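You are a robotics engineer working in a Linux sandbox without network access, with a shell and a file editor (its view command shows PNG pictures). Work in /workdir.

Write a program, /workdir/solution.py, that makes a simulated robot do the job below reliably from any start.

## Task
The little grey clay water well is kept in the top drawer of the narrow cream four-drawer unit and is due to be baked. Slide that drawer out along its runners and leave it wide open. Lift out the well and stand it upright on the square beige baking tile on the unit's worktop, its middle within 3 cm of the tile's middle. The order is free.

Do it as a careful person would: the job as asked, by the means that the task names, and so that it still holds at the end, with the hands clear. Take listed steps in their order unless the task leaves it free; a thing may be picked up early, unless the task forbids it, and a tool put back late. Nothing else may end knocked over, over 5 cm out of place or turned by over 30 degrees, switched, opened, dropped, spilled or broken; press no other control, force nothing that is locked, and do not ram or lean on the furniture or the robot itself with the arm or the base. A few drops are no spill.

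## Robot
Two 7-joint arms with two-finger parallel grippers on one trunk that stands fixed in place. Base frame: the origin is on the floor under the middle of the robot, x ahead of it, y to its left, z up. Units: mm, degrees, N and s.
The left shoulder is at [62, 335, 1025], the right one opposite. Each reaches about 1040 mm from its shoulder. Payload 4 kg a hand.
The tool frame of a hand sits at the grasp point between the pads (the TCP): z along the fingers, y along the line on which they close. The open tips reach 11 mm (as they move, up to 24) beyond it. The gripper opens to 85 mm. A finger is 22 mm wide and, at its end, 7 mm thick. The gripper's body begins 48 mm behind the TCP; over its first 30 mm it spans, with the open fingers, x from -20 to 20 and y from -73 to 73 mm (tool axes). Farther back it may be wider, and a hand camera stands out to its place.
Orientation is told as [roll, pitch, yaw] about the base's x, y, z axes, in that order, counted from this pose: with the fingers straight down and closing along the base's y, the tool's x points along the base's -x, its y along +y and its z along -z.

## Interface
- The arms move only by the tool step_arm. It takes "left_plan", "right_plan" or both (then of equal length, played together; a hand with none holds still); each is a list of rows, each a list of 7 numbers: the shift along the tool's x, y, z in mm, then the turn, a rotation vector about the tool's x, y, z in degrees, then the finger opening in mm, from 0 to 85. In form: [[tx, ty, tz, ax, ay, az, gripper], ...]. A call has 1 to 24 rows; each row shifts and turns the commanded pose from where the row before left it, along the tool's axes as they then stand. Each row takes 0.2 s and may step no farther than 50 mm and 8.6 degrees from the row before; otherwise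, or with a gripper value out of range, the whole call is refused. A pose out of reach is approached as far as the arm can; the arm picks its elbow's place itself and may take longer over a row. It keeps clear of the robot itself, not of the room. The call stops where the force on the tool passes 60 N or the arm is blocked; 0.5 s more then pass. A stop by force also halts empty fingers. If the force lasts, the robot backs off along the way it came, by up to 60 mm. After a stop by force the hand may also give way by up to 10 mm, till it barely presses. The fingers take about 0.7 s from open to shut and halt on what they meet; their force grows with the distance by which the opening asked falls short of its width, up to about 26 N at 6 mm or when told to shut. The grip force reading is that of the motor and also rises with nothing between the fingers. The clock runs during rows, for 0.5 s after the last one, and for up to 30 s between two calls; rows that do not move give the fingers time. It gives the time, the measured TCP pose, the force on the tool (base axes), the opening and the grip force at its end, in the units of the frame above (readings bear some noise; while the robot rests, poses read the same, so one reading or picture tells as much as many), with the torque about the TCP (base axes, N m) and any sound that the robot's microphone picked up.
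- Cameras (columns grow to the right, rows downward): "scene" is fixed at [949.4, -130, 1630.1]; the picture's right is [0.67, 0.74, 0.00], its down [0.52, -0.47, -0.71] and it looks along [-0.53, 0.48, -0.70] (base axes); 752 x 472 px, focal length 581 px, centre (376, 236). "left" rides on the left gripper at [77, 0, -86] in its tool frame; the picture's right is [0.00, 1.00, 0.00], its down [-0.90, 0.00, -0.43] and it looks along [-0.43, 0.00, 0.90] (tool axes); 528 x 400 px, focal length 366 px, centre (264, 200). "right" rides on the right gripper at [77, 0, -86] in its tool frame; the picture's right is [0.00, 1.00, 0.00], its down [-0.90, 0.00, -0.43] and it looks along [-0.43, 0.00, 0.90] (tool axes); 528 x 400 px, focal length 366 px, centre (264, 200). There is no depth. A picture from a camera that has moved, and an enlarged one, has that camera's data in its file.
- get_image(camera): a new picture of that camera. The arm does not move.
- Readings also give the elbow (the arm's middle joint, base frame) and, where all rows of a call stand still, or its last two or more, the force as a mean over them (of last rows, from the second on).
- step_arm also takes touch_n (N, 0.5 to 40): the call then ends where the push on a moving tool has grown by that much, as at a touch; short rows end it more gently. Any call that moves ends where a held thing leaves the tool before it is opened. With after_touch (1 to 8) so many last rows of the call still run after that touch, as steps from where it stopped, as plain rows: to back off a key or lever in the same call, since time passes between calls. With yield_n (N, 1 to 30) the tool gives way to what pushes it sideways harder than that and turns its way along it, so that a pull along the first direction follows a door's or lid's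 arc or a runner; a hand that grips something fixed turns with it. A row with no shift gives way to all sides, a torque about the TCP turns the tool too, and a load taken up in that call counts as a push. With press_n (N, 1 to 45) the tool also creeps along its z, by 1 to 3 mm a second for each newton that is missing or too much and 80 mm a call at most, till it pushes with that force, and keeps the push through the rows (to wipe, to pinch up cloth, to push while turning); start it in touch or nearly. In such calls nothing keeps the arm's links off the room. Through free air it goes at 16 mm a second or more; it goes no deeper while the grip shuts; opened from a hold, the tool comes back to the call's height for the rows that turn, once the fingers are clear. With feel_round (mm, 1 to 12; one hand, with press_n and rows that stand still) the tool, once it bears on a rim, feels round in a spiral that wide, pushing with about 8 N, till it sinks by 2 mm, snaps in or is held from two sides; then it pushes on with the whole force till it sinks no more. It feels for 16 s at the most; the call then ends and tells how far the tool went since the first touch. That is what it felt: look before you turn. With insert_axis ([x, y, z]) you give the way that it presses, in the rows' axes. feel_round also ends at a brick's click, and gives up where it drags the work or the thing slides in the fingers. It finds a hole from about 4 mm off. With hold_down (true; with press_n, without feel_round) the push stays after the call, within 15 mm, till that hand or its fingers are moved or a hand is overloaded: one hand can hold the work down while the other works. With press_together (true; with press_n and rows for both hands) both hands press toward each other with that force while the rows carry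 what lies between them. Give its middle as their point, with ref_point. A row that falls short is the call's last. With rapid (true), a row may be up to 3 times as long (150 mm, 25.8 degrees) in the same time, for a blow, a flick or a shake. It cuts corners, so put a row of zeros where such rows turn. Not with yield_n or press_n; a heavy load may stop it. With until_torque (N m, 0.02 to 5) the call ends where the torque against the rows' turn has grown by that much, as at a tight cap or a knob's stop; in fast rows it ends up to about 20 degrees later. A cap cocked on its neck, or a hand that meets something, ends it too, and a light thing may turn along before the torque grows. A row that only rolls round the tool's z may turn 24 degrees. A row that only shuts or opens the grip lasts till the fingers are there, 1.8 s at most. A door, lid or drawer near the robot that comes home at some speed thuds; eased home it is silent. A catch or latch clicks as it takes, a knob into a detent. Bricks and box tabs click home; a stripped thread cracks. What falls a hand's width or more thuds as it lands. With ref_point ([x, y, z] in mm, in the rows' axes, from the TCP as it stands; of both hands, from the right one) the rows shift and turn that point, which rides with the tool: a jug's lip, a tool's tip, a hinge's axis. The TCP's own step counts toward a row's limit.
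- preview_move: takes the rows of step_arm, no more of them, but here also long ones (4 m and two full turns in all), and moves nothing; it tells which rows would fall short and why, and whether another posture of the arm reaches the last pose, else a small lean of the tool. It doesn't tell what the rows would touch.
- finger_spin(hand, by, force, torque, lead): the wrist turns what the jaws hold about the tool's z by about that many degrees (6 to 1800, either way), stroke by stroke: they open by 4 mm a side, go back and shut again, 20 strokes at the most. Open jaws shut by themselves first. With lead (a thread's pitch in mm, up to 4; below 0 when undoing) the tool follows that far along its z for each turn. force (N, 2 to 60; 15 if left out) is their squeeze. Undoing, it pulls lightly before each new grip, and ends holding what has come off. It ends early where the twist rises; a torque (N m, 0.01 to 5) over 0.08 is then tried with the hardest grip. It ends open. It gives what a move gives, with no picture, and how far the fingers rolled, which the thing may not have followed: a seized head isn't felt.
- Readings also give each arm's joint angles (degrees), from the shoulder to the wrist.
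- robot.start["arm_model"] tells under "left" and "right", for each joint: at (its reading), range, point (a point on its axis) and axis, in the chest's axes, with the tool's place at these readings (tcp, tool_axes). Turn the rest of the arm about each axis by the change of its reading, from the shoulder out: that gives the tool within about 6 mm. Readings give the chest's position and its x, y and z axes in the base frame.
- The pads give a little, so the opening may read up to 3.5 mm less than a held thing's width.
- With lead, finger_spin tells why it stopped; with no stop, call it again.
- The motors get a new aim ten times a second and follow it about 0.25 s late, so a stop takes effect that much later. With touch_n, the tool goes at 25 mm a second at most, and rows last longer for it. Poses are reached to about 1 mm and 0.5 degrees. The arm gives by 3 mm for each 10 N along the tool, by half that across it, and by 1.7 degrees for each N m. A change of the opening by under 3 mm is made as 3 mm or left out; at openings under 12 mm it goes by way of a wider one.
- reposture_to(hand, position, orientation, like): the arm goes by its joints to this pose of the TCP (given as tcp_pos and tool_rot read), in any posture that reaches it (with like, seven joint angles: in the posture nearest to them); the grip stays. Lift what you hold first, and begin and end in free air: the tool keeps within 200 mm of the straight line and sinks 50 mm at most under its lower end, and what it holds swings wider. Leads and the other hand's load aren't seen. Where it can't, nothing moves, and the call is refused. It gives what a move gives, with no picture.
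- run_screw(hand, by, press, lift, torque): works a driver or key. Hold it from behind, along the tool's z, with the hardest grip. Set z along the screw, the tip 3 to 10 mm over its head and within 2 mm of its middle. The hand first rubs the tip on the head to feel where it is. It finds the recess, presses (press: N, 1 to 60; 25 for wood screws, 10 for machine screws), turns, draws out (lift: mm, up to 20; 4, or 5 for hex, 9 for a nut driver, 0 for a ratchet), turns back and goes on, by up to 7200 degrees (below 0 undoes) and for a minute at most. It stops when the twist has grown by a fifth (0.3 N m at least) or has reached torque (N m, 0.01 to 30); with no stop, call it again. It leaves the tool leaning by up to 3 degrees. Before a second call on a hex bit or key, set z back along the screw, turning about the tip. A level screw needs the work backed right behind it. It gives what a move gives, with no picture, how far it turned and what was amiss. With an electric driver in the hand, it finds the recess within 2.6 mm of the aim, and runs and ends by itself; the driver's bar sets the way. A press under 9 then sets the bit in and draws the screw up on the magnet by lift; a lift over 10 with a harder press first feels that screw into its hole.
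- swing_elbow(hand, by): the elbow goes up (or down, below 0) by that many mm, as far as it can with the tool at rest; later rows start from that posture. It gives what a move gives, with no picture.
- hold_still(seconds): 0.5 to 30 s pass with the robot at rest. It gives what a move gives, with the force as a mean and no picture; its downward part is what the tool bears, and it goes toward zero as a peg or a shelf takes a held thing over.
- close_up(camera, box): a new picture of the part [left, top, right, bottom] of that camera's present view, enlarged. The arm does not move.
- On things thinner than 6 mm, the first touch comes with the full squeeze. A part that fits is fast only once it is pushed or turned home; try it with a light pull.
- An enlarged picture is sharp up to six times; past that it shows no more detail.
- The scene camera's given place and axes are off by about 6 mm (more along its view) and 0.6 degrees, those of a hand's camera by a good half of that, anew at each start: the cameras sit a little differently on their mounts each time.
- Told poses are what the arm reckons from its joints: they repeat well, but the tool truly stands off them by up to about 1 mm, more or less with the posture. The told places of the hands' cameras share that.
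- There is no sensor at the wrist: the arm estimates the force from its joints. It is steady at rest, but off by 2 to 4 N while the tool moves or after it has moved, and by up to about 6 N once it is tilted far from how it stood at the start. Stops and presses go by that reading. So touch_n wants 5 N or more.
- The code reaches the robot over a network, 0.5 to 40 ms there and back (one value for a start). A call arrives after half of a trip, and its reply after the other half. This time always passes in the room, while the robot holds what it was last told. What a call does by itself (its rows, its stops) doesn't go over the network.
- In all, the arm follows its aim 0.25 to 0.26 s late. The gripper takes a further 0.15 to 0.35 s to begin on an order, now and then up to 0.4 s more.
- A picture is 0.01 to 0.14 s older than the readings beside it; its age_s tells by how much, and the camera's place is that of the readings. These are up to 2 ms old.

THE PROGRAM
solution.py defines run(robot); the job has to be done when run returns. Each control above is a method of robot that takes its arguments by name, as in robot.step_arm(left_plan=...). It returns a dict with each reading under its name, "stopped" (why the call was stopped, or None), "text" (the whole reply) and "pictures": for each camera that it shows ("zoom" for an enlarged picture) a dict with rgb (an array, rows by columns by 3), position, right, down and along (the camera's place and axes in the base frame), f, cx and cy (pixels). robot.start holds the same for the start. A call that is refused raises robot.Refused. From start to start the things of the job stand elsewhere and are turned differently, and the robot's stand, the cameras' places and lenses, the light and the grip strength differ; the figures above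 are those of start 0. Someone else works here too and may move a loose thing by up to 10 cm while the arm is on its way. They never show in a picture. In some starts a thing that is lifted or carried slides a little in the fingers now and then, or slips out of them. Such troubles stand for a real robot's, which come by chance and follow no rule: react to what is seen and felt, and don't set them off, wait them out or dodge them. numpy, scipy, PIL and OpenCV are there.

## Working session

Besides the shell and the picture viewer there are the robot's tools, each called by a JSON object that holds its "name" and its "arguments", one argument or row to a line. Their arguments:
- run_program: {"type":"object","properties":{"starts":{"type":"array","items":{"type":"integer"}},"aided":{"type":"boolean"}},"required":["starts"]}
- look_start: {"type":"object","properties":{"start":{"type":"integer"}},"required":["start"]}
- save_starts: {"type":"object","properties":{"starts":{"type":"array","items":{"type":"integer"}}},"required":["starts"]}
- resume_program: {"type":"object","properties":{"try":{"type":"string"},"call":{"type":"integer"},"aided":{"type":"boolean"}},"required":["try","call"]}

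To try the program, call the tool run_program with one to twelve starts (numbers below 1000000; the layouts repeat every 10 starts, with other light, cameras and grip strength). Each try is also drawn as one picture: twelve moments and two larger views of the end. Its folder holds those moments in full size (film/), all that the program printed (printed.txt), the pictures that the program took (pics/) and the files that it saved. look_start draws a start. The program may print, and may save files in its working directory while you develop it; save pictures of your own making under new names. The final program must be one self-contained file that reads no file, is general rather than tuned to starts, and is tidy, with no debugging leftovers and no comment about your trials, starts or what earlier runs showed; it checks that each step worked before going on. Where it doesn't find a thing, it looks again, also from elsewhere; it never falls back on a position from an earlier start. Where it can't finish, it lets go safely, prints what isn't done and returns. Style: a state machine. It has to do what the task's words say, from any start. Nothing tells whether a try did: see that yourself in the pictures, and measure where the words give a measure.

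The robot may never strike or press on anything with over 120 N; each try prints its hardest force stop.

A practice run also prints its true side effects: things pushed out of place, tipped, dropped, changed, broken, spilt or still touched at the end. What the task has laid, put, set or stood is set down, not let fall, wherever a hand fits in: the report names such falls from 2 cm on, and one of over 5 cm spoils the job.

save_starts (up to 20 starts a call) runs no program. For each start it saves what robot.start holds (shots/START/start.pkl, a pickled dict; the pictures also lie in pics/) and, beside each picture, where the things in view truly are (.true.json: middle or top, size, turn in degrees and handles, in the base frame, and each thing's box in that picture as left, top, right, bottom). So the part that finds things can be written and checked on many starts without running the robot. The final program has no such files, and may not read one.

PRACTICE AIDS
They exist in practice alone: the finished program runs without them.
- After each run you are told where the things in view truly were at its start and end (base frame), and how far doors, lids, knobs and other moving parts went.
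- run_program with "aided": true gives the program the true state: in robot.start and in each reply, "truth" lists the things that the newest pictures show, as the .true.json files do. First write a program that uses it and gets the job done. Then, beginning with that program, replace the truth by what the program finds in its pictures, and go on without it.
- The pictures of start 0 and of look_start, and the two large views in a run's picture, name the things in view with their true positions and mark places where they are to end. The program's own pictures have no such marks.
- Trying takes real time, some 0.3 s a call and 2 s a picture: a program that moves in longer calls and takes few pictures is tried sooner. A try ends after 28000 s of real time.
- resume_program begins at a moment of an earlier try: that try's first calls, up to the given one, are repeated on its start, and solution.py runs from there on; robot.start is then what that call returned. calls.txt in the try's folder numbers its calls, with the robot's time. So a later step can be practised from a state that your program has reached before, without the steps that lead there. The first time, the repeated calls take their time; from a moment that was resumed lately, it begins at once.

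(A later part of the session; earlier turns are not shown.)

```bash
cd /workdir/dev; cat p50_rig.py p60_job.py
```

```text
# ---------------------------------------------------------------- the robot

class Setback(Exception):
    """A step did not go as planned."""


class NoRoute(Setback):
    """No free way to a posture was found; the arm has not moved."""


class Rig:
    """The robot's controls and readings, in base-frame poses."""

    def __init__(self, robot):
        self.robot, self.reading = robot, robot.start
        self.arms = {hand: Arm(robot.start, hand) for hand in HANDS}
        self.opening = {hand: FULL_OPENING for hand in HANDS}
        self.mounts = {hand: (np.zeros(3), 0.35) for hand in HANDS}  # each camera's error and how sure that is
        self.scene_error = np.zeros(3)

    def pose(self, hand):
        spin = Rotation.from_euler("xyz", self.reading[hand + "_tool_rot"], degrees=True)
        return np.array(self.reading[hand + "_tcp_pos"], float), spin.as_matrix() @ FINGERS_DOWN

    def joints(self):
        return {hand: np.array(self.reading[hand + "_joint angles"], float) for hand in HANDS}

    def width(self, hand):
        return self.reading[hand + "_width"]

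    def call(self, control, **arguments):
        try:
            reply = getattr(self.robot, control)(**arguments)
        except self.robot.Refused as refusal:
            raise Setback(f"{control} was refused: {refusal}") from refusal
        self.reading = {**self.reading, **reply}
        return reply

    def glide(self, hand, way, step=25.0, start=None, **options):
        """Runs the tool straight through the poses; returns why it was stopped, or None.

        The rows count from the pose last commanded, which under load is not the one measured: give it as start.
        """
        position, rotation = start = start or self.pose(hand)
        rows = []
        for next_position, next_rotation in along_way(start, way, step, 6.0):
            spin = np.degrees(rotation.T @ rotation_error(rotation, next_rotation))
            rows.append([*map(float, rotation.T @ (next_position - position)), *map(float, spin), self.opening[hand]])
            position, rotation = next_position, next_rotation
        for first in range(0, len(rows), 24):
            stopped = self.call("step_arm", **{hand + "_plan": rows[first:first + 24]}, **options)["stopped"]
            if stopped:
                return stopped
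        return None

    def grip(self, hand, opening):
        self.opening[hand] = float(opening)
        self.call("step_arm", **{hand + "_plan": [[0.0] * 6 + [float(opening)]]})
        return self.width(hand)

    def swing(self, hand, goal):
        """Goes to the posture joint by joint, in legs short enough for the way to be the planned one."""
        start = self.joints()[hand]
        legs = int(np.abs(goal - start).max() / 60) + 1
        for leg in range(1, legs + 1):
            q = start + (goal - start) * leg / legs
            position, rotation = self.arms[hand].pose(q)
            angles = Rotation.from_matrix(rotation @ FINGERS_DOWN).as_euler("xyz", degrees=True)
            reply = self.call("reposture_to", hand=hand, position=position.tolist(), orientation=angles.tolist(),
                              like=q.tolist())
            if reply["stopped"] or np.linalg.norm(self.pose(hand)[0] - position) > 15:
                raise Setback(f"the {hand} arm did not reach its posture: {reply['stopped']}")

    def wrap(self, picture, camera):
        if camera not in HANDS:
            return View(picture, self.scene_error)
        pose = self.pose(camera)
        return View(picture, pose[1] @ self.mounts[camera][0], pose, self.width(camera))

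    def view(self, camera, picture=None):
        """A new picture, unless one is given. Open fingers in it serve to calibrate a hand's camera."""
        picture = picture or self.call("get_image", camera=camera)["pictures"][camera]
        if camera in HANDS and self.width(camera) > FULL_OPENING - 1 and self.mounts[camera][1] < 0.75:
            found = find_mount_error(View(picture), *self.pose(camera))
            self.mounts[camera] = max(self.mounts[camera], found, key=lambda entry: entry[1])
        return self.wrap(picture, camera)

    def close_up(self, camera, view, pixel, radius):
        size = np.array(view.seen.shape[::-1])
        box = np.concatenate([np.maximum(pixel - radius, 0), np.minimum(pixel + radius, size)]).astype(int)
        return self.wrap(self.call("close_up", camera=camera, box=box.tolist())["pictures"]["zoom"], camera)


# ---------------------------------------------------------------- the job

class State(Enum):
    LOCATE_UNIT = "finding the drawer unit"
    LOCATE_HANDLE = "finding the handle"
    GRIP_HANDLE = "gripping the handle"
    PULL = "pulling the drawer"
    LOCATE_TILE = "finding the tile"
    LOCATE_WELL = "finding the well"
    PLAN = "choosing a grasp"
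    REACH = "reaching for the well"
    GRASP = "grasping the well"
    CARRY = "carrying the well"
    AIM = "aiming at the tile"
    SET_DOWN = "setting the well down"
    STAND_BACK = "standing back"
    DONE = "done"


MOST_VISITS, MOST_SETBACKS = 14, 10
WIDE_OPEN = 0.85 * DRAWER_TRAVEL
CLOSE_ENOUGH = 18.0  # of the 30 mm that the well may stand off the tile's middle
ALL_ROUND = range(0, 360, 30)


class Job:
    """The state machine. Each state is the method of that name, and returns the next state."""

    def __init__(self, robot):
        self.rig = Rig(robot)
        self.room = Room((5000.0, 0.0), 0.0)  # out of everything's way until the unit is found
        self.planner = Planner(self.rig.arms, self.room)
        self.start_pictures = robot.start["pictures"]
        self.visits = Counter()
        self.unit_found = self.drawer_out = self.holding = False
        self.hand = HANDS[0]  # the one at work
        self.working_at = None  # "handle" or "well" while that hand is not in free air
        self.pull_plan = self.transfer = self.well = self.last_place = None

    def run(self):
        state, setbacks = State.LOCATE_UNIT, 0
        while state is not State.DONE and self.visits[state] < MOST_VISITS and setbacks < MOST_SETBACKS:
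            self.visits[state] += 1
            try:
                state = getattr(self, state.name.lower())()
            except Setback as setback:
                print(f"While {state.value}: {setback}.")
                setbacks += 1
                state = self.recover()
        if state is not State.DONE:
            self.let_go()
        self.report()

    def first_open_step(self):
        if not self.unit_found:
            return State.LOCATE_UNIT
        if not self.drawer_out:
            return State.LOCATE_HANDLE
        if self.room.tile is None:
            return State.LOCATE_TILE
        return State.LOCATE_WELL if self.well is None else State.PLAN

    # ------------------------------------------------------------ states

    def locate_unit(self):
        if self.visits[State.LOCATE_UNIT] == 1:
            views = [self.rig.view(camera, picture) for camera, picture in self.start_pictures.items()]
        else:
            towards = (0, 35, -35)[self.visits[State.LOCATE_UNIT] % 3]
            for hand in HANDS:
                self.travel(hand, self.planner.rest_posture(hand, 45, towards))
            views = [self.rig.view(camera) for camera in ("scene", *HANDS)]
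        place, fit = find_unit(views)
        if fit < 0.6:
            raise Setback("the worktop's corner is not in the pictures")
        self.room.origin[:2], self.room.yaw, self.unit_found = place[:2], place[2], True
        return self.first_open_step()

    def locate_handle(self):
        room = self.room
        plan = self.pull_plan = self.planner.pull(self.rig.joints())
        if plan is None:
            raise Setback("neither hand can reach the handle")
        self.put_to_work(plan.hand, plan.posture, FULL_OPENING)
        place, fit = find_handle(self.rig.view(plan.hand), room)
        in_position = fit >= 0.5
        if not in_position and self.go_and_face((-room.pulled, 0, HANDLE_Z), 300, (50, 62), (-30, 0, 30)):
            place, fit = find_handle(self.rig.view(self.hand), room)
        if fit < 0.45:
            self.unit_found = room.pulled > 0
            raise Setback("the handle is not where the worktop says")
        shift = np.linalg.norm(place[:2] - room.handle(room.pulled)[:2])
        in_position &= shift < 4 and abs(place[2] - room.yaw) < 1.5
        if room.pulled > 0:
            room.pulled = max(0.0, -room.to_unit([*place[:2], 0])[0])
        else:
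            room.origin[:2], room.yaw = place[:2], place[2]
        return State.GRIP_HANDLE if in_position else State.LOCATE_HANDLE

    def grip_handle(self):
        self.working_at = "handle"
        self.rig.opening[self.hand] = HANDLE_OPENING
        self.glide([self.on_handle(self.room.pulled, back=40)])
        self.glide([self.on_handle(self.room.pulled)], step=8, touch_n=10)
        if abs(self.rig.grip(self.hand, 0) - HANDLE_THICKNESS) > 4:
            raise Setback("the fingers did not shut on the bar")
        return State.PULL

    def pull(self):
        """Eases the drawer off its catch and draws it out, each stroke starting in line with where the bar is."""
        room, hand, goal = self.room, self.hand, self.pull_plan.distance

        def bar():
            position, rotation = self.rig.pose(hand)
            return room.to_unit(position + HANDLE_DEPTH * rotation[:, 2])

        aim, asked, stopped = self.on_handle(room.pulled), room.pulled, None
        stroke, step = 40, 5
        while asked < goal and not stopped:
            asked = min(goal, asked + stroke)
            position, rotation = self.on_handle(asked)
            _, sideways, height = bar()
            start, aim = aim, (position + room.left * sideways + UP * (height - HANDLE_Z), rotation)
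            stopped = self.rig.glide(hand, [aim], step=step, start=start)
            if self.rig.width(hand) < HANDLE_THICKNESS / 2:
                stopped = "the bar left the fingers"
            room.pulled = max(0.0, -bar()[0])
            stroke, step = 100, 12
        if stopped and room.pulled < goal - 20:
            raise Setback(stopped)
        self.withdraw()
        self.drawer_out = room.pulled > WIDE_OPEN or self.visits[State.PULL] >= 3
        return self.first_open_step()

    def locate_tile(self):
        def views():
            if self.visits[State.LOCATE_TILE] == 1:
                self.calibrate_scene_camera()
                yield self.rig.view("scene", self.start_pictures["scene"])
            yield self.rig.view("scene")
            for u in (300, 150, 450):
                if self.go_and_face((u, 0, WORKTOP_Z), 420, (38, 50, 62), ALL_ROUND):
                    yield self.rig.view(self.hand)

        for view in views():
            if self.see_tile(view):
                trivet, darkness = find_trivet(view, self.room)
                self.room.trivet = trivet if darkness > 0.4 else self.room.trivet
                return self.first_open_step()
        raise Setback("no tile is seen on the worktop")

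    def locate_well(self):
        """Looks where the well was last known to be, then over the whole drawer and the worktop."""
        room = self.room
        middle = (DRAWER_INSIDE - room.pulled) / 2 + 40
        lookouts = [((middle, 0, DRAWER_FLOOR_Z), 400, (18, 28), (-90, 90)),
                    ((middle, 0, DRAWER_FLOOR_Z), 400, (18, 28), (-120, -60, 60, 120)),
                    ((10, 0, DRAWER_FLOOR_Z), 320, (45, 55), (-30, 0, 30)),
                    ((150 - room.pulled, 0, DRAWER_FLOOR_Z), 320, (18, 28), ALL_ROUND),
                    ((120, 60, WORKTOP_Z), 400, (28, 38, 50), ALL_ROUND),
                    ((380, 0, WORKTOP_Z), 360, (50, 62), ALL_ROUND),
                    ((70, 260, WORKTOP_Z), 330, (18, 28, 38), ALL_ROUND)]
        if self.last_place is not None:
            lookouts.sort(key=lambda lookout: np.linalg.norm(room.to_base(lookout[0]) - self.last_place))
            self.well = self.see_well(self.hand)
        for lookout in lookouts:
            if self.well is None and self.go_and_face(*lookout):
                self.well = self.see_well(self.hand)
        if self.well is None:
            raise Setback("the well is neither in the drawer nor on the worktop")
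        self.last_place = self.well.base
        return State.PLAN

    def plan(self):
        """Straight to the tile if there is room for it; else by way of a spare spot, for a better grasp."""
        if self.well_is_placed():
            return State.STAND_BACK
        well, joints, tile = self.well, self.rig.joints(), [self.room.tile_middle()]
        best = self.planner.transfer(well, tile, joints, LEAST_MARGIN)
        if best is None or (best.margin < 2 * LEAST_MARGIN and well.floor < WORKTOP_UNDER_Z):
            best = best or self.planner.transfer(well, tile, joints, 0.0)
            spots = [spot for spot in self.room.spare_spots()
                     if np.linalg.norm(spot - well.base) > 20 or not well.upright]
            staged = self.planner.transfer(well, spots, joints, -LEAST_MARGIN)
            if best is None or (staged is not None and staged.margin > best.margin + LEAST_MARGIN):
                best = staged
        self.transfer = best
        if best is None:
            self.planner.failed_grasps.clear()
            raise Setback("no hand can take the well where it is")
        return State.REACH

    def reach(self):
        """Goes in by stages and looks at each, following the well if it is a little off."""
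        grasp = self.transfer.grasp
        self.put_to_work(self.transfer.hand, self.transfer.posture, grasp.opening)
        for standoff in (HOVER, HOVER / 2 - 3, None):
            seen = self.see_well(self.hand)
            if seen is None and self.working_at:
                raise Setback("the well is no longer in front of the hand")
            if seen is not None:
                expected, self.well, self.last_place = self.well, seen, seen.base
                if not seen.is_like(expected):
                    self.withdraw()
                    return State.PLAN
                grasp.position = grasp.position + seen.base - expected.base
            if standoff is not None:
                way = [] if self.working_at else [self.room.out_from_under(*grasp.backed(standoff))]
                self.working_at = "well"
                self.glide(way + [grasp.backed(standoff)], step=15)
        return State.GRASP

    def grasp(self):
        grasp = self.transfer.grasp
        self.planner.failed_grasps.append(grasp)
        self.rig.glide(self.hand, [grasp.backed(0)], step=4, touch_n=8)
        if np.linalg.norm(self.rig.pose(self.hand)[0] - grasp.position) > 6:
            raise Setback("the fingers met something on their way in")
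        if abs(self.rig.grip(self.hand, 0) - 2 * RING_RADIUS) > 5:
            raise Setback("the fingers did not shut on the stone ring")
        self.planner.failed_grasps.pop()
        self.holding, self.well = True, None
        return State.CARRY

    def carry(self):
        way = carry_way(self.room, self.rig.pose(self.hand), self.transfer.end, self.transfer.grasp.base_in_tool)
        self.glide(way[:3], step=15)
        self.glide(way[3:-1], step=20)
        return State.AIM if self.transfer.spot[2] == TILE_Z else State.SET_DOWN

    def aim(self):
        """Looks for the tile under the held well, then from higher up and from the scene camera."""
        position, rotation = self.rig.pose(self.hand)
        seen = self.see_tile(self.rig.view(self.hand))
        if not seen:
            self.glide([(position + UP * 50 - 60 * rotation[:, 2], rotation)])
            seen = self.see_tile(self.rig.view(self.hand)) or self.see_tile(self.rig.view("scene"))
            self.glide([(position, rotation)])
        if not seen:
            self.room.tile = None
            return self.redirect()
        if np.linalg.norm(self.room.tile_middle() - self.transfer.spot) > 5 and self.visits[State.AIM] < 10:
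            return self.redirect()
        return State.SET_DOWN

    def set_down(self):
        """Lowers the well till it is felt to stand, lets go, draws back and looks at it."""
        position, rotation = self.transfer.end
        self.rig.glide(self.hand, [(position - UP * 6, rotation)], step=2.5, touch_n=6)
        self.check_hold()
        if self.rig.pose(self.hand)[0][2] > position[2] + 10 and self.rig.width(self.hand) > RING_RADIUS:
            self.rig.glide(self.hand, [(position - UP * 6, rotation)], step=1.5, touch_n=8)
        self.rig.grip(self.hand, WIDE_OPENING)
        self.holding, self.last_place = False, self.transfer.spot
        self.withdraw()
        return self.first_open_step()

    def stand_back(self):
        """Parks the arm, and makes sure from the scene camera that nothing has moved since."""
        self.travel(self.hand, self.planner.parked[self.hand])
        view = self.rig.view("scene")
        tile, fit = find_tile(view, self.room)
        well = self.well_in("scene", view) if fit > 0.6 else None
        if well is not None and self.visits[State.STAND_BACK] < 3 and np.linalg.norm(well.base[:2] - tile[:2]) > 26:
            raise Setback("the well is off the tile's middle")
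        return State.DONE

    # ------------------------------------------------------------ setbacks and the end

    def recover(self):
        """Frees the hand, unless it still holds the well, and picks the state to go on from."""
        try:
            if self.holding:
                return self.redirect()
            self.well = None
            self.withdraw()
        except Setback as setback:
            print(f"While recovering: {setback}.")
        return State.CARRY if self.holding else self.first_open_step()

    def let_go(self):
        """Lowers a held well onto what is under it, and takes the hand away."""
        try:
            if self.holding:
                position, rotation = self.rig.pose(self.hand)
                base = position + rotation @ self.transfer.grasp.base_in_tool
                drop = base[2] - self.room.floor_under(base) + 6
                self.rig.glide(self.hand, [(position - UP * drop, rotation)], step=4, touch_n=6)
                self.holding = False
            self.withdraw()
            self.travel(self.hand, self.planner.parked[self.hand])
        except Setback as setback:
            print(f"While letting go: {setback}.")

    def report(self):
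        if self.room.pulled > WIDE_OPEN:
            print(f"The drawer is out by {self.room.pulled:.0f} mm.")
        else:
            print("Not done: the drawer is not wide open.")
        if self.well_is_placed():
            print(f"The well stands {self.well_offset():.0f} mm from the tile's middle.")
        else:
            print("Not done: the well is not seen standing on the middle of the tile.")

    # ------------------------------------------------------------ looking

    def calibrate_scene_camera(self):
        """Shifts the scene camera so that it sees the worktop where the hand has found the unit to be."""
        place, fit = find_unit([View(self.start_pictures["scene"])])
        middle = (WORKTOP_BACK / 2, 0, 0)
        error = self.room.to_base(middle) - Room(place, place[2]).to_base(middle)
        if fit > 0.5 and np.linalg.norm(error) < 70:
            self.rig.scene_error = error

    def see_tile(self, view):
        """Takes the tile's place from the picture if it shows; a new place needs more proof than the old one."""
        place, fit = find_tile(view, self.room)
        known = fit > 0.28 and self.room.tile is not None and np.linalg.norm(place[:2] - self.room.tile[:2]) < 25
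        if known or fit > 0.42:
            self.room.tile = place
        return known or fit > 0.42

    def see_well(self, hand):
        """Looks for the well with that hand's camera, and notes the tile and the drawer's walls where they show."""
        view = self.rig.view(hand)
        self.see_tile(view)
        if self.last_place is None:
            place, fit = find_drawer(view, self.room)
            if fit > 0.5:
                self.room.line_up(place)
        return self.well_in(hand, view)

    def well_in(self, camera, view):
        """The well in the picture, or None. Far spots are looked at enlarged."""
        finder = WellFinder(view, self.room)
        for pixel, floor in finder.seeds():
            pixels_a_mm = view.focal / np.linalg.norm(view.on_level(pixel, floor) - view.position)
            if pixels_a_mm > 1.7:
                return finder.find()
            well = WellFinder(self.rig.close_up(camera, view, pixel, 65 * pixels_a_mm), self.room).find()
            if well is not None:
                return well
        return None

    def well_offset(self):
        return float(np.linalg.norm(self.well.base[:2] - self.room.tile[:2]))

    def well_is_placed(self):
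        return (self.well is not None and self.room.tile is not None and self.well.upright
                and self.well_offset() < CLOSE_ENOUGH)

    def go_and_face(self, target, distance, tilts, bearings):
        """Brings a hand's camera to face a point of the unit's frame; False if no arm can."""
        options = self.planner.viewpoints(self.room.to_base(target), distance, tilts, bearings, self.rig.joints())
        for hand, posture in options[:3]:
            try:
                self.put_to_work(hand, posture, FULL_OPENING)
                return True
            except NoRoute:
                continue
        return False

    # ------------------------------------------------------------ moving

    def on_handle(self, pulled, back=0.0):
        return handle_pose(self.room, pulled, self.pull_plan.side, self.pull_plan.last_tilt, back)

    def glide(self, way, **options):
        stopped = self.rig.glide(self.hand, way, **options)
        if self.holding:
            self.check_hold()
        if stopped:
            raise Setback(stopped)

    def check_hold(self):
        if self.rig.width(self.hand) < 2.5:
            self.holding, self.last_place = False, self.rig.pose(self.hand)[0]
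            self.rig.call("hold_still", seconds=2)
            raise Setback("the well slipped out of the fingers")

    def redirect(self):
        """Sends the held well on to the tile as it now lies, or else to a spare spot."""
        q = self.rig.joints()[self.hand]
        transfer = None if self.room.tile is None else self.planner.redirect(self.transfer, [self.room.tile_middle()], q)
        transfer = transfer or self.planner.redirect(self.transfer, self.room.spare_spots(), q)
        if transfer is None:
            raise Setback("the hand can reach no place to stand the well")
        self.transfer = transfer
        return State.CARRY

    def withdraw(self):
        """Opens the hand just enough and takes it from the handle or the well into free air."""
        hand, working_at = self.hand, self.working_at
        if working_at == "handle":
            self.rig.grip(hand, HANDLE_RELEASE)
            self.glide(leave_handle(*self.rig.pose(hand)))
        elif working_at == "well":
            if self.rig.opening[hand] == 0:
                self.rig.grip(hand, self.transfer.grasp.opening)
            position, rotation = self.rig.pose(hand)
            distance = self.planner.retreat(hand, self.rig.joints()[hand], self.rig.opening[hand])
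            back = position - distance * rotation[:, 2], rotation
            self.glide([back] + way_up(self.room, back), step=15)
        self.working_at = None

    def travel(self, hand, posture):
        joints = self.rig.joints()
        if np.abs(joints[hand] - posture).max() < 0.3:
            return
        route = self.planner.route(hand, joints[hand], posture, self.rig.width(hand), joints[other_than(hand)])
        if route is None:
            raise NoRoute(f"the {hand} arm has no free way")
        for goal in route:
            self.rig.swing(hand, goal)

    def put_to_work(self, hand, posture, opening):
        """Parks the other arm and brings this one to the posture, with the fingers open so far."""
        self.withdraw()
        other, parked = other_than(hand), self.planner.parked
        if np.abs(self.rig.joints()[other] - parked[other]).max() > 8:
            try:
                self.travel(other, parked[other])
            except NoRoute:
                self.travel(hand, parked[hand])
                self.travel(other, parked[other])
        self.hand = hand
        if opening < self.rig.opening[hand]:
            self.rig.grip(hand, opening)
        self.travel(hand, posture)
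        if opening > self.rig.opening[hand]:
            self.rig.grip(hand, opening)


def run(robot):
    Job(robot).run()
```

```bash
cd /workdir/dev; cat p20_plan.py
```

```text
# ---------------------------------------------------------------- what the arms keep clear of

def boxes(*spans):
    """Boxes from (x from, x to, y from, y to, z from, z to)."""
    return np.array(spans, float).reshape(-1, 3, 2).transpose(0, 2, 1)


BODY = boxes((-90, 166, -465, 465, 0, 741), (-80, -20, -30, 30, 740, 1500), (-90, 95, -115, 115, 1470, 1650),
             (10, 110, 280, 380, 740, 900), (10, 110, -380, -280, 740, 900))


class Room:
    """The unit's place in the base frame, how far its drawer is out, and the space that is taken."""

    def __init__(self, origin, yaw):
        self.origin, self.yaw, self.pulled = np.array([origin[0], origin[1], 0.0]), yaw, 0.0
        self.tile = self.trivet = None  # the tile as (x, y, yaw), the trivet as its middle

    @property
    def inward(self):
        return heading(self.yaw)

    @property
    def left(self):
        return heading(self.yaw + 90)

    def to_base(self, local):
        return self.origin + np.asarray(local, float) @ turn(UP, self.yaw).T

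    def to_unit(self, points):
        return (np.asarray(points, float) - self.origin) @ turn(UP, self.yaw)

    def handle(self, pulled):
        return self.to_base([-pulled, 0, HANDLE_Z])

    def line_up(self, place):
        """Turns and shifts the frame sideways so that the open drawer's handle is at that place (x, y, yaw)."""
        self.yaw = place[2]
        self.origin = self.origin + self.left * self.to_unit([*place[:2], 0])[1]

    def tile_middle(self):
        return np.array([*self.tile[:2], TILE_Z])

    def spare_spots(self):
        """Bare places near the worktop's front edge where the well can wait for a new grasp."""
        spots = self.to_base([(u, v, WORKTOP_Z) for u, v in ((58, 122), (62, 200), (58, -108))])
        around = [45 * heading(angle) for angle in range(0, 360, 45)]
        return [spot for spot in spots if all(self.height_at(spot + step) == WORKTOP_Z for step in around)]

    def height_at(self, point):
        """The height of whatever lies on the worktop there."""
        if self.tile is not None:
            on_tile = np.append(point[:2] - self.tile[:2], 0) @ turn(UP, self.tile[2])
            if np.abs(on_tile).max() < TILE_SIDE / 2:
                return TILE_Z
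        if self.trivet is not None and np.linalg.norm(point[:2] - self.trivet[:2]) < TRIVET_RADIUS:
            return LOW_THINGS_Z
        return WORKTOP_Z

    def floor_under(self, point):
        over_worktop = self.to_unit(point)[0] > WORKTOP_FRONT and point[2] > WORKTOP_UNDER_Z
        return self.height_at(point) if over_worktop else DRAWER_FLOOR_Z

    def floor_seen(self, view, pixel):
        """The height of the floor under a low thing seen at that pixel; None if it is off worktop and drawer."""
        point = view.on_level(pixel, TILE_Z + 6)
        u, v, _ = self.to_unit(point)
        if view.position[2] > LOW_THINGS_Z and WORKTOP_FRONT < u < WORKTOP_BACK and v > -HALF_WIDTH:
            return self.height_at(point)
        u, v, _ = self.to_unit(view.on_level(pixel, DRAWER_FLOOR_Z + 6))
        if -30 < u + self.pulled - DRAWER_INSIDE < 530 and abs(v) < DRAWER_HALF_WIDTH + 30:
            return DRAWER_FLOOR_Z
        return None

    def obstacles(self, with_drawer):
        spans = [(WORKTOP_FRONT, 700, -HALF_WIDTH, 900, WORKTOP_UNDER_Z, WORKTOP_Z),
                 (DRAWER_FACE, 700, -HALF_WIDTH, 900, 0, DRAWER_FLOOR_Z if with_drawer else WORKTOP_Z),
                 (DRAWER_FACE, 700, -HALF_WIDTH, -125, 0, WORKTOP_Z), (DRAWER_FACE, 700, 125, 900, 0, WORKTOP_Z),
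                 (DRAWER_FACE + 18, 700, -HALF_WIDTH, HALF_WIDTH, DRAWER_RIM_Z, WORKTOP_Z),  # the rail over the drawer
                 (-8, 700, 170, 900, 0, 800),  # the next cupboard's handle
                 (145, 700, 155, 900, 0, 1160), (115, 700, 162, 900, 940, 1090),  # the oven and its dials
                 (90, 700, 230, 900, 0, 1160),  # its door
                 (WORKTOP_BACK, 900, -1500, 1500, 0, 2500), (380, 900, -1500, 1500, 1380, 2500),  # wall and shelf
                 (-900, 900, 780, 1500, 0, 2500),
                 (-430, 700, -1500, -280, 0, 920), (-290, -110, -1500, -180, 840, 955)]  # the side table, its crank
        if with_drawer:
            face, inside = DRAWER_FACE - self.pulled, DRAWER_INSIDE - self.pulled
            spans += [(face - 48, face, -HANDLE_LENGTH / 2, HANDLE_LENGTH / 2, 0, HANDLE_Z + 6),
                      (face, face + 18, -HALF_WIDTH, HALF_WIDTH, 0, WORKTOP_UNDER_Z),
                      (face, inside, -125, 125, 0, DRAWER_RIM_Z), (face, 700, -125, 125, 0, DRAWER_FLOOR_Z),
                      (face, 700, DRAWER_HALF_WIDTH, 125, 0, DRAWER_RIM_Z),
                      (face, 700, -125, -DRAWER_HALF_WIDTH, 0, DRAWER_RIM_Z)]
        return boxes(*spans)

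    def tool_clearance(self, tcp, tool, opening, with_drawer=True):
        """Least gap between the gripper and the room or the robot's body, for each pose.

        The fingers are meant to work just over floors and tops, so they count as somewhat higher.
        """
        spheres = tool_spheres(opening)
        finger = spheres[:, 3] < 8
        centres = tcp[:, None] + spheres[:, :3] @ np.swapaxes(tool, 1, 2)
        local = self.to_unit(centres) + np.outer(finger, UP * 10)
        gap = np.minimum(box_distance(local, self.obstacles(with_drawer)), box_distance(centres, BODY))
        low_things = boxes((50, WORKTOP_BACK, -100, 100, 0, LOW_THINGS_Z - 4))
        gap[:, ~finger] = np.minimum(gap[:, ~finger], box_distance(local[:, ~finger], low_things))
        if self.trivet is not None:
            beside = np.linalg.norm(centres[..., :2] - self.trivet[:2], axis=-1) - TRIVET_RADIUS
            over_or_under = np.maximum(local[..., 2] - LOW_THINGS_Z, WORKTOP_Z - local[..., 2])
            gap = np.minimum(gap, np.maximum(beside, over_or_under))
        return (gap - spheres[:, 3]).min(axis=1)

    def out_from_under(self, position, rotation):
        """The pose, moved along the runners till the hand and a well in it can rise past the worktop's edge."""
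        if position[2] > WORKTOP_Z:
            return position, rotation
        spheres = np.vstack([tool_spheres(WIDE_OPENING), [0, 0, 10, 36]])
        local = self.to_unit(position + spheres[:, :3] @ rotation.T)
        low = local[:, 2] - spheres[:, 3] < WORKTOP_Z + AMPLE_MARGIN
        overhang = (local[:, 0] + spheres[:, 3])[low].max() - WORKTOP_FRONT + AMPLE_MARGIN
        return position - self.inward * max(overhang, 0.0), rotation

    def drawer_limit(self):
        """How far the drawer can come out before its front would near the robot's body."""
        pulls = np.arange(0, DRAWER_TRAVEL + 1)
        corners = self.to_base([[(DRAWER_FACE - pull, side, 735) for side in (-HALF_WIDTH, HALF_WIDTH)]
                                for pull in pulls])
        return float(pulls[box_distance(corners, BODY).min(axis=1) > 10].max(initial=0))


# ---------------------------------------------------------------- planning

@dataclass
class Well:
    """The well's pose: the middle of its underside, and axes with x towards the crank and z up through it."""
    base: np.ndarray
    axes: np.ndarray
    floor: float  # height of what it stands or lies on
    fit: float = 0.0

    @property
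    def upright(self):
        return self.axes[2, 2] > 0.9

    def is_like(self, other):
        """Whether a grasp chosen for the other pose still suits this one."""
        axis = 0 if self.upright else 2
        turned = angle_between(self.axes[:, axis], other.axes[:, axis])
        return (self.upright == other.upright and np.linalg.norm(self.base - other.base) < 7
                and (turned < 12 or self.upright and turned > 168))


@dataclass
class Grasp:
    """A hold on the stone ring; tilt is the angle between the fingers and the well's axis."""
    position: np.ndarray
    rotation: np.ndarray
    opening: float
    tilt: float
    skew: float  # how far the windlass is turned out of the plane between the pads
    base_in_tool: np.ndarray
    up_in_tool: np.ndarray
    margin: float = 0.0

    @property
    def drawback(self):
        return self.skew / 10 + (WIDE_OPENING - self.opening) / 4 + 12 * abs(self.rotation[2, 1])

    def backed(self, distance):
        return self.position - distance * self.rotation[:, 2], self.rotation

    def standing(self, spot, towards, lean=0.0):
        """The tool pose that stands the held well on the spot, leaning by so much, the fingers pointing towards."""
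        side = 1.0 if self.up_in_tool[0] >= 0 else -1.0
        tilt = np.degrees(np.arctan2(abs(self.up_in_tool[0]), -self.up_in_tool[2]))
        rotation = leaning(tilt - lean, towards) @ np.diag([side, side, 1.0])
        rim = DISC_RADIUS * np.sin(np.radians(abs(lean)))
        return spot + UP * rim - rotation @ self.base_in_tool, rotation


@dataclass
class Pull:
    """How the drawer is drawn out."""
    hand: str
    side: int  # of the hand's camera
    last_tilt: float
    posture: np.ndarray  # standing off the handle
    distance: float


@dataclass
class Transfer:
    """One pick and one set-down."""
    hand: str
    grasp: Grasp
    posture: np.ndarray  # high over the well, before the hand goes down
    spot: np.ndarray
    towards: float
    lean: float
    margin: float  # on the way in to the well

    @property
    def end(self):
        return self.grasp.standing(self.spot, self.towards, self.lean)


def ring_grasp(well, tilt, forward, side, opening):
    """The grasp whose fingers point `tilt` degrees off the well's axis towards `forward`, camera on that side."""
    up = well.axes[:, 2]
    sine, cosine = np.sin(np.radians(tilt)), np.cos(np.radians(tilt))
    rotation = axes_from(forward * sine - up * cosine, side * (forward * cosine + up * sine))
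    past_middle = min(tilt / 3.5, 10.0) if opening == WIDE_OPENING else tilt / 11
    tip = well.base + forward * past_middle + up * (PAD_GAP + PAD_HALF_WIDTH * sine ** 2)
    if not well.upright:
        lowest = tip[2] - np.abs(rotation[2, :2]) @ (PAD_HALF_WIDTH, opening / 2 + 7)
        tip = tip + forward / forward[2] * max(0.0, well.floor + 3.5 - lowest)
    position = tip - TIP_REACH * rotation[:, 2]
    skew = abs(90 - angle_between(well.axes[:, 0], rotation[:, 1]))
    return Grasp(position, rotation, opening, tilt, skew, (well.base - position) @ rotation, up @ rotation)


def holds_ring_alone(well, grasp):
    """Whether the shut fingers reach well onto the ring, and stay off the crank and the ends of the bar."""
    ends = well.base + np.array([[CRANK_REACH, 0, BAR_HEIGHT - 4], [-CRANK_REACH, 0, BAR_HEIGHT - 4]]) @ well.axes.T
    x, y, _ = ((ends - grasp.position) @ grasp.rotation).T
    on_ring = (grasp.base_in_tool + (RING_HEIGHT - 7) * grasp.up_in_tool)[2] < TIP_REACH
    return on_ring and np.all((np.abs(y) < RING_RADIUS - 3) | (np.abs(x) > PAD_HALF_WIDTH + 3))


def candidate_grasps(well, room, least):
    usable = []
    for opening, step in ((WIDE_OPENING, 10), (NARROW_OPENING, 5)):
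        if well.upright:
            ways = [(tilt, heading(room.yaw + around))
                    for tilt in (1, 10, 18, 26, 32, 38, 44, 50, 55, 60, 64, 68) for around in range(0, 360, step)]
        else:
            down, widest = axes_from(well.axes[:, 2], -UP)[:, 0], 14 if opening == WIDE_OPENING else 22
            ways = [(tilt, turn(well.axes[:, 2], roll) @ down)
                    for tilt in range(42, 121, 6) for roll in np.linspace(-widest, widest, 5)]
        grasps = [ring_grasp(well, tilt, forward, side, opening) for tilt, forward in ways for side in (1, -1)]
        grasps = [grasp for grasp in grasps if holds_ring_alone(well, grasp)]
        if not grasps:
            continue
        positions, rotations = np.array([g.position for g in grasps]), np.array([g.rotation for g in grasps])
        shifts = (0, UP * FIRST_LIFT, -HOVER / 2 * rotations[:, :, 2], -HOVER * rotations[:, :, 2])
        margins = np.min([room.tool_clearance(positions + shift, rotations, opening) for shift in shifts], axis=0)
        for grasp, margin in zip(grasps, margins):
            grasp.margin = min(margin, AMPLE_MARGIN)
        usable += [grasp for grasp in grasps if grasp.margin >= least]
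    return usable


def handle_pose(room, pulled, side, last_tilt, back=0.0):
    """The hand on the handle. It rolls up round the bar as the drawer nears the robot."""
    tilt = np.interp(pulled, [90, 330], [HANDLE_TILT, last_tilt])
    rotation = axes_from(leaning(tilt, room.yaw)[:, 2], side * room.left)
    return room.handle(pulled) - (HANDLE_DEPTH + back) * rotation[:, 2], rotation


def leave_handle(position, rotation):
    clear = position - 28 * rotation[:, 2]
    return [(clear, rotation), (clear + UP * 50 - 12 * rotation[:, 2], rotation)]


def way_up(room, pose):
    """From a pose near the well out from under the worktop, and up into free air."""
    position, rotation = room.out_from_under(*pose)
    return [(position, rotation), (position + UP * max(40.0, WORKTOP_Z + 20 - position[2]), rotation)]


def carry_way(room, start, end, base_in_tool):
    """Off the floor, out from under the worktop, straight up, level and low across, and straight down.

    The well stays over the drawer or the worktop all the way.
    """
    def raised(pose):
        return np.array([*pose[0][:2], LOW_THINGS_Z + 24 - (pose[1] @ base_in_tool)[2]]), pose[1]

    lifted = start[0] + UP * min(FIRST_LIFT, raised(start)[0][2] - start[0][2]), start[1]
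    out = room.out_from_under(*lifted)
    first, last = raised(out), raised(end)
    (u0, v0, _), (u1, v1, _) = room.to_unit([first[0], last[0]])
    way = [lifted, out, first]
    if u0 < WORKTOP_FRONT and abs(v1) > 80:
        corner = (WORKTOP_FRONT + 25, np.clip(v1, -80, 80))
    elif max(v0, v1) > 110 and max(u0, u1) > 150:  # round the oven
        corner = (120, 60)
    else:
        return way + [last, end]
    share = np.hypot(corner[0] - u0, corner[1] - v0)
    share /= share + np.hypot(corner[0] - u1, corner[1] - v1)
    rotation = Rotation.from_rotvec(rotation_error(first[1], last[1]) * share).as_matrix() @ first[1]
    return way + [raised((room.to_base([*corner, 0]), rotation)), last, end]


class Planner:
    """Chooses hands, postures and ways that keep clear of the room and of the robot itself."""

    def __init__(self, arms, room):
        self.arms, self.room = arms, room
        self.parked = {hand: self.rest_posture(hand) for hand in HANDS}
        self.failed_grasps = []

    def rest_posture(self, hand, tilt=0.0, towards=0.0):
        """The arm drawn in, high over the robot's own stand."""
        arm = self.arms[hand]
        side = np.sign(arm.shoulder[1])
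        options = arm.postures(arm.shoulder + [340 + tilt, side * 110, 170 + 2 * tilt], leaning(tilt, towards))
        return options[np.argmax(arm.chain(options)[0][:, 3, 2] - np.abs(options[:, 4]))]

    def margin(self, hand, q, opening, other=None, with_drawer=True):
        """How comfortable each posture is: the least of its gaps, its joints' room and its elbow's bend, as mm."""
        shape, q = q.shape[:-1], q.reshape(-1, 7)
        arm, other_hand = self.arms[hand], other_than(hand)
        points, axes, tcp, tool = arm.chain(q)
        centres, radii = arm.link_spheres(points, axes)
        links = np.minimum(box_distance(self.room.to_unit(centres), self.room.obstacles(with_drawer)),
                           box_distance(centres, BODY[:3])) - radii
        mine, my_radii = arm.all_spheres(q, opening)
        theirs, their_radii = self.arms[other_hand].all_spheres(
            (self.parked[other_hand] if other is None else other)[None], FULL_OPENING)
        apart = np.linalg.norm(mine[:, :, None] - theirs[:, None], axis=-1) - my_radii[:, None] - their_radii
        own = np.linalg.norm(mine[:, len(radii):] - arm.shoulder, axis=-1) - my_radii[len(radii):] - 70
        return np.min([self.room.tool_clearance(tcp, tool, opening, with_drawer), (links.min(axis=1) - 6) / 2,
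                       (apart.min(axis=(1, 2)) - 6) / 2, own.min(axis=1) / 2, 0.7 * arm.joint_room(q),
                       0.4 * np.abs(q[:, 3])], axis=0).reshape(shape)

    def glide_margins(self, hand, q, start, way, opening, **options):
        """Margins (pose, start posture) on a straight way of the tool, and the postures on it."""
        trail, misses = self.arms[hand].follow(q, [start] + along_way(start, way, 25, 7))
        margins = np.minimum(self.margin(hand, trail, opening, **options), np.abs(trail[..., 5]) - 3)
        return np.where(misses < 3, margins, -100), trail

    def awkwardness(self, hand, q, now):
        """Small for postures with a high elbow that are near to the present one."""
        return np.abs(q - now).sum(axis=-1) / 200 + (1400 - self.arms[hand].chain(q)[0][:, 3, 2]) / 80

    def route(self, hand, start, goal, opening, other):
        """Postures to go through, joint by joint, from start to goal; None if no free way is found."""
        def free(a, b):
            count = int(np.abs(b - a).max() / 3) + 2
            share = np.linspace(0, 1, count)[:, None]
            q = a + (b - a) * share
            wanted = np.min([np.full(count, 12.0)] + [
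                low - 1 + np.abs(q - end).max(axis=1) / 2 for end, low in zip((start, goal), ends)], axis=0)
            return bool(np.all(self.margin(hand, q, opening, other) >= wanted))

        ends = self.margin(hand, np.array([start, goal]), opening, other)
        if free(start, goal):
            return [goal]
        arm, dice = self.arms[hand], np.random.default_rng(0)
        vias = start + (goal - start) * dice.uniform(size=(400, 1)) + dice.normal(size=(400, 7)) * dice.uniform(
            5, 45, size=(400, 1))
        vias = np.vstack([np.clip(vias, arm.low + 10, arm.high - 10), self.parked[hand]])
        vias = vias[self.margin(hand, vias, opening, other) > 15]
        vias = vias[np.argsort(np.linalg.norm(vias - start, axis=1) + np.linalg.norm(vias - goal, axis=1))]
        from_start, to_goal = [], []
        for via in vias[:120]:
            out, back = free(start, via), free(via, goal)
            if out and back:
                return [via, goal]
            from_start += [via] * out
            to_goal += [via] * back
        for a in from_start[:8]:
            for b in to_goal[:8]:
                if free(a, b):
                    return [a, b, goal]
        return None

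    def viewpoints(self, target, distance, tilts, bearings, joints):
        """Hands and postures from which a hand camera sees the target clear of the fingers, the handiest first."""
        found = []
        for tilt in tilts:
            for towards in bearings:
                rotation = leaning(tilt, self.room.yaw + towards)
                position = target - rotation @ (CAMERA_PLACE + distance * CAMERA_SIGHT)
                for hand in HANDS:
                    q = self.arms[hand].postures(position, rotation)
                    if len(q):
                        margins = self.margin(hand, q, FULL_OPENING)
                        costs = self.awkwardness(hand, q, joints[hand]) - np.minimum(margins, 20) / 10
                        costs[margins < 10] = np.inf
                        found.append((costs.min(), hand, q[np.argmin(costs)]))
        return [entry[1:] for entry in sorted(found, key=lambda entry: entry[0]) if entry[0] < np.inf]

    def pull(self, joints):
        """The way of pulling that draws the drawer out farthest, or None."""
        room, best = self.room, None
        pulls = np.append(np.arange(room.pulled, room.drawer_limit(), 12.0), room.drawer_limit())
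        for hand in HANDS:
            for side in (1, -1):
                for last_tilt in (34, 26, 20):
                    poses = [handle_pose(room, pull, side, last_tilt) for pull in pulls]
                    ready = handle_pose(room, room.pulled, side, last_tilt, back=HANDLE_STANDOFF)
                    q = self.arms[hand].postures(*ready)
                    if len(q) == 0:
                        continue
                    way_in, trail = self.glide_margins(hand, q, ready, poses[:1], HANDLE_OPENING, with_drawer=False)
                    trail, misses = self.arms[hand].follow(trail[-1], poses)
                    margins = np.where(misses < 3, self.margin(hand, trail, HANDLE_RELEASE, with_drawer=False), -100)
                    margins = np.minimum.accumulate(np.minimum(margins, way_in.min(axis=0)), axis=0)
                    for index in np.flatnonzero(margins[0] >= LEAST_MARGIN):
                        last = np.flatnonzero(margins[:, index] >= LEAST_MARGIN)[-1]
                        usual = min(margins[max(last - 2, 0), index], AMPLE_MARGIN)
                        value = pulls[last] / 4 + usual - self.awkwardness(hand, q[index:index + 1], joints[hand])[0]
                        if best is None or value > best[0]:
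                            best = (value, Pull(hand, side, last_tilt, q[index], pulls[last]))

    def set_down(self, hand, grasp, spot, lean):
        """The two most comfortable directions from which that hand can stand the well on the spot."""
        arm, found = self.arms[hand], []
        for offset in (0, -6, 6, -12, 12, -20, 20, -30, 30, -45, 45):
            towards = bearing(spot - arm.shoulder) + offset
            q = arm.postures(*grasp.standing(spot, towards, lean))
            if len(q):
                margin = min(self.margin(hand, q, WIDE_OPENING).max(), AMPLE_MARGIN + 6)
                found.append((margin - abs(offset) / 30, towards))
        return [entry for entry in sorted(found, reverse=True)[:2] if entry[0] >= LEAST_MARGIN]

    def has_failed(self, grasp):
        return any(np.linalg.norm(grasp.position - failed.position) < 15
                   and np.linalg.norm(rotation_error(grasp.rotation, failed.rotation)) < 0.3
                   for failed in self.failed_grasps)

    def transfer(self, well, spots, joints, least):
        """The best way to take the well and stand it on one of the spots, or None."""
        known, pairs = {}, []
        for grasp in candidate_grasps(well, self.room, least):
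            if self.has_failed(grasp):
                continue
            lean = float(np.clip(grasp.tilt - 70, 0, 32))
            for hand in HANDS:
                for index, spot in enumerate(spots):
                    key = (hand, index, grasp.tilt, grasp.up_in_tool[0] > 0)
                    if key not in known:
                        known[key] = self.set_down(hand, grasp, spot, lean)
                    pairs += [(min(margin, grasp.margin) - grasp.drawback - lean / 4 - index, hand, grasp, spot,
                               towards, lean) for margin, towards in known[key]]
        best, tried, starts = None, 0, {}
        for promise, hand, grasp, spot, towards, lean in sorted(pairs, key=lambda pair: -pair[0]):
            if best and (tried > 20 or promise < best[0]) or tried > 120:
                break
            out, high = way_up(self.room, grasp.backed(HOVER))
            if (hand, id(grasp)) not in starts:
                q = self.arms[hand].postures(*high)
                q = q[self.margin(hand, q, grasp.opening) >= 2 * LEAST_MARGIN] if len(q) else q
                if len(q):
                    way_in, trail = self.glide_margins(hand, q, high, [out, grasp.backed(HOVER), grasp.backed(0)],
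                                                       grasp.opening)
                    free = way_in.min(axis=0) >= least
                    q = (q[free], trail[-1, free], way_in.min(axis=0)[free])
                starts[hand, id(grasp)] = q if len(q) and len(q[0]) else None
            if starts[hand, id(grasp)] is None:
                continue
            tried += 1
            first, holding, way_in = starts[hand, id(grasp)]
            way = carry_way(self.room, grasp.backed(0), grasp.standing(spot, towards, lean), grasp.base_in_tool)
            carry = self.glide_margins(hand, holding, grasp.backed(0), way, grasp.opening)[0].min(axis=0)
            way_in = np.minimum(way_in, grasp.margin)
            margins = np.minimum(way_in, carry)
            values = margins - grasp.drawback - lean / 4 - self.awkwardness(hand, first, joints[hand]) / 2
            index = np.argmax(np.where(margins >= least, values, -np.inf))
            if margins[index] >= least and (best is None or values[index] > best[0]):
                best = (values[index], Transfer(hand, grasp, first[index], spot, towards, lean, way_in[index]))

    def redirect(self, transfer, spots, q):
        """The transfer of the well that is already in the hand, sent on to one of these spots; or None."""
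        hand, grasp, start = transfer.hand, transfer.grasp, self.arms[transfer.hand].pose(q)
        options = []
        for spot in spots:
            others = [towards for _, towards in self.set_down(hand, grasp, spot, transfer.lean)]
            for towards in [transfer.towards] + others:
                option = replace(transfer, spot=spot, towards=towards)
                way = carry_way(self.room, start, option.end, grasp.base_in_tool)
                margin = self.glide_margins(hand, q[None], start, way, grasp.opening)[0][1:].min()
                if margin >= 0:
                    options.append((min(margin, 2 * LEAST_MARGIN), option))
        return max(options, key=lambda entry: entry[0])[1] if options else None

    def retreat(self, hand, q, opening):
        """How far there is room for the hand to draw back along its fingers before it rises."""
        position, rotation = start = self.arms[hand].pose(q)
        ways = []
        for distance in (HOVER, HOVER / 2, 0.0):
            back = position - distance * rotation[:, 2], rotation
            way = [back] + way_up(self.room, back)
            margins = self.glide_margins(hand, q[None], start, way, opening)[0]
            ways.append((min(margins.min() + 2, margins[0, 0], 0.0), distance))
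        return max(ways)[1]
```

```bash
cd /workdir/dev; cat dbg.py test.py ev.py lib.py; ls /workdir /workdir/runs 2>/dev/null | head -80
```

```text
import time as _time
np.set_printoptions(precision=1,suppress=True,linewidth=200)
def log(*a):
    with open('log.txt','a') as f: print(*a,file=f)
_call=Rig.call
def call(self,control,**a):
    try: rep=_call(self,control,**a)
    except Setback as e:
        log('   REFUSED',e); raise
    if control in('step_arm','reposture_to'):
        h=a.get('hand') or ('left' if 'left_plan' in a else 'right')
        log('     ',control[:4],h[0],rep['t'],rep[h+'_tcp_pos'],'F',rep[h+'_force'],'w',rep[h+'_width'],'q',np.round(rep[h+'_joint angles']).astype(int),('dq %.0f'%np.abs(np.array(a['like'])-rep[h+'_joint angles']).max()) if 'like' in a else '',('STOP '+rep['stopped'][:130]) if rep['stopped'] else '')
    else: log('     ',control,a)
    return rep
Rig.call=call
def _wrap(cls,name,fmt):
    fn=getattr(cls,name) if cls else globals()[name]
    def w(*a,**k):
        t=_time.process_time()
        try: r=fn(*a,**k)
        except Setback as e:
            log(name,'SETBACK',e); raise
        log(name,fmt(r,*a),'(%.1fs)'%(_time.process_time()-t)); return r
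    if cls: setattr(cls,name,w)
    else: globals()[name]=w
for _s in State:
    if _s is not State.DONE: _wrap(Job,_s.name.lower(),lambda r,j:'==> '+r.name)
for _n in('find_unit','find_handle','find_drawer','find_tile','find_trivet','find_mount_error'): _wrap(None,_n,lambda r,*a:f'{r[0]} {r[1]:.2f}')
_wrap(WellFinder,'fit',lambda r,f,*a:f'score {r[0]:.0f} fit {r[1].fit:.2f} base {r[1].base} unit {f.room.to_unit(r[1].base)} upright {r[1].upright} yaw {bearing(r[1].axes[:,0 if r[1].upright else 2]):.0f}')
_tr=lambda tr,pl,*a:None if tr is None else f"{tr.hand} tilt {tr.grasp.tilt} op {tr.grasp.opening} az {(bearing(tr.grasp.rotation[:,2])-pl.room.yaw+180)%360-180:.0f} top {tr.grasp.up_in_tool[0]>0} skew {tr.grasp.skew:.0f} gm {tr.grasp.margin:.1f} to {pl.room.to_unit(tr.spot)} az {tr.towards-pl.room.yaw:.0f} lean {tr.lean} m {tr.margin:.1f}"
_wrap(Planner,'transfer',_tr); _wrap(Planner,'redirect',_tr); _wrap(Planner,'retreat',lambda r,*a:r)
_wrap(Planner,'pull',lambda r,*a:r); _wrap(Planner,'route',lambda r,*a:r and len(r))


_t_call=Rig.call
_T={'truth':None,'rng':None,'done':0}
def _call2(self,control,**a):
    rep=_t_call(self,control,**a)
    if rep.get('truth') and control in('get_image','close_up'):
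        for x in rep['truth']:
            if x['name']=='clay water well': log('      TRUE',{k:x[k] for k in x if k not in('name','box')})
    return rep
Rig.call=_call2
_t_carry=Job.carry
def _carry(self):
    if _T['done']>=DROPS: return _t_carry(self)
    _T['done']+=1
    rng=np.random.default_rng(int(self.start_pictures['scene']['rgb'].sum())+_T['done'])
    start=self.rig.pose(self.hand)
    way=carry_way(self.room,start,self.transfer.end,self.transfer.grasp.base_in_tool)
    up=along_way(start,way[:3],5,3); across=along_way(way[2],way[3:-1],5,3)
    if WHERE=='high' or WHERE=='any' and rng.random()<.5:
        k=int(rng.uniform(.8 if WHERE=='high' else .2,1)*len(up)); part=[p for p in way[:2] if p[0][2]<up[k][0][2]]+[up[k]]; self.rig.glide(self.hand,part,step=15)
    else:
        k=int(rng.uniform(0,1)*len(across)); self.rig.glide(self.hand,way[:3],step=15); self.rig.glide(self.hand,across[3:k:4]+[across[k]],step=25)
    p,r=self.rig.pose(self.hand)
    log('TEST DROP from',self.room.to_unit(p+r@self.transfer.grasp.base_in_tool))
    self.rig.grip(self.hand,rng.choice([35,37,42])); self.rig.grip(self.hand,0)
    self.check_hold()
    return State.CARRY
Job.carry=_carry
DROPS,WHERE=1,'high'
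import sys,re,glob,numpy as np
for d in sorted(sum([glob.glob(f'../runs/{a}_start*') for a in sys.argv[1:]],[]),key=lambda s:(s.split('_')[0],int(re.findall(r'start(\d+)',s)[0]))):
    try: L=open(d+'/log.txt').read().splitlines()
    except FileNotFoundError: continue
    out=[];last=None;hold=False;ws=[]
    for l in L:
        m=re.match(r'fit score (\S+) fit (\S+) base \[(.*?)\] unit \[(.*?)\] upright (\w+) yaw (\S+)',l)
        if m and float(m[2])>.3:
            u=np.array(m[4].split(),float)
            if last is None or np.linalg.norm(u-last)>5: out.append('W(%d,%d,%d,%s%s)'%(*u,m[6],'' if m[5]=='True' else ' LYING'))
            last=u
        m=re.match(r'(transfer|redirect) (\w)\w+ tilt (\S+) op (\S+) az (\S+) .* gm (\S+) to \[(.*?)\] .* m (\S+)',l)
        if m: out.append(f"{m[1][0]}:{m[2]} t{m[3]} o{m[4][:2]} az{m[5]} gm{m[6]} m{m[8]} {'TILE' if '876' in m[7] else 'spot'}") if m[1][0]=='t' else out.append('r' if '876' in m[7] else 'r-spot')
        if re.match('(transfer|redirect) None',l): out.append(l[0]+':None')
        if l.startswith('TEST'): out.append(l[5:])
        if 'SETBACK' in l or 'REFUSED' in l: out.append('!!'+l[:110])
        if l.startswith('grasp ==> CARRY'): hold=True;ws=[]
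        m=re.match(r'\s+step .* w (\S+) q',l)
        if m and hold:
            w=float(m[1])
            if w>44: hold=False; out.append('w%.1f-%.1f'%(min(ws),max(ws)) if ws else 'w?')
            else: ws.append(w)
    print(d.split('/')[-1],' | '.join(out))
import os,glob,pickle,json,time,sys
os.environ['OMP_NUM_THREADS']='1';os.environ['OPENBLAS_NUM_THREADS']='1'
from common import load,mont
from PIL import Image
for f in ('p00_head.py','p10_geom.py','p20_plan.py','p30_view.py','p40_sight.py'):
    if os.path.exists('/workdir/dev/'+f): exec(open('/workdir/dev/'+f).read())
np.set_printoptions(precision=1,suppress=True,linewidth=200)
def start_pose(st,h):
    return np.array(st[h+'_tcp_pos']),Rotation.from_euler('xyz',st[h+'_tool_rot'],degrees=True).as_matrix()@FINGERS_DOWN
def pk(f): return pickle.load(open(f,'rb'))
def files(tag,runs='00[5-9]'): return sorted(glob.glob(f'/workdir/runs/{runs}_start*/v*_{tag}.pkl'))
def true_room(f):
    t=pk(os.path.dirname(f)+'/v01_start.pkl')[1]; dr=[x for x in t if x['name']=='top drawer'][0]
    room=Room(dr['handles'][0],round(bearing(-np.array(dr['axis']))/15)*15)
    now=[x for x in pk(f)[1] if x['name']=='top drawer']
    room.pulled=now[0]['now'] if now else 443
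    return room
import re,functools
@functools.lru_cache(None)
def mounts(s):
    st=load(s)[0]
    return {h:find_mount_error(View(st['pictures'][h]),*start_pose(st,h))[0] for h in HANDS}
def which_hand(f):
    d=os.path.dirname(f); n=int(os.path.basename(f)[1:3]); k=n
    while pk(glob.glob(f'{d}/v{k:02d}_*')[0])[3].startswith('z'): k-=1
    c=pk(glob.glob(f'{d}/v{k:02d}_*')[0])[0]
    for j in sorted(glob.glob(d+'/pics/*_left.json')+glob.glob(d+'/pics/*_right.json')):
        if np.allclose(json.load(open(j))['position'],c['position'],atol=.2): return j.split('_')[-1][:-5]
    raise KeyError(f)
def vw(f,cal=True):
    c,t,hp,tag=pk(f); s=int(re.search(r'start(\d+)',f).group(1))
    if hp is None: return View(c)
    return View(c,hp[0][1]@mounts(s)[which_hand(f)] if cal else 0,hp[0],hp[1])
def true_well(f):
    x=[x for x in pk(f)[1] if x['name']=='clay water well']
    if not x: return None
    x=x[0]; A=turn(UP,x['yaw']); z=x['foot_top_z'][0]
    return Well(np.array([*x['centre'][:2],z])-1.5*A[:,0],A,z)
/workdir:
dev
dev_bak_010
pics
runs
shots
solution.py
start0

/workdir/runs:
002_start5
003_start5
004_start5
005_start0
005_start7
006_start1
006_start15
006_start2
006_start3
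006_start4
006_start6
006_start8
006_start9
007_start11
007_start12
007_start16
007_start18
008_start20
008_start21
008_start22
009_start23
009_start24
009_start25
009_start26
009_start27
009_start28
009_start29
010_start30
010_start31
010_start32
010_start33
010_start34
010_start35
010_start36
010_start37
010_start38
010_start39
010_start40
010_start41
011_start3
011_start4
011_start5
011_start6
011_start7
011_start9
012_start10
012_start11
012_start12
012_start13
012_start14
012_start15
012_start16
012_start18
```

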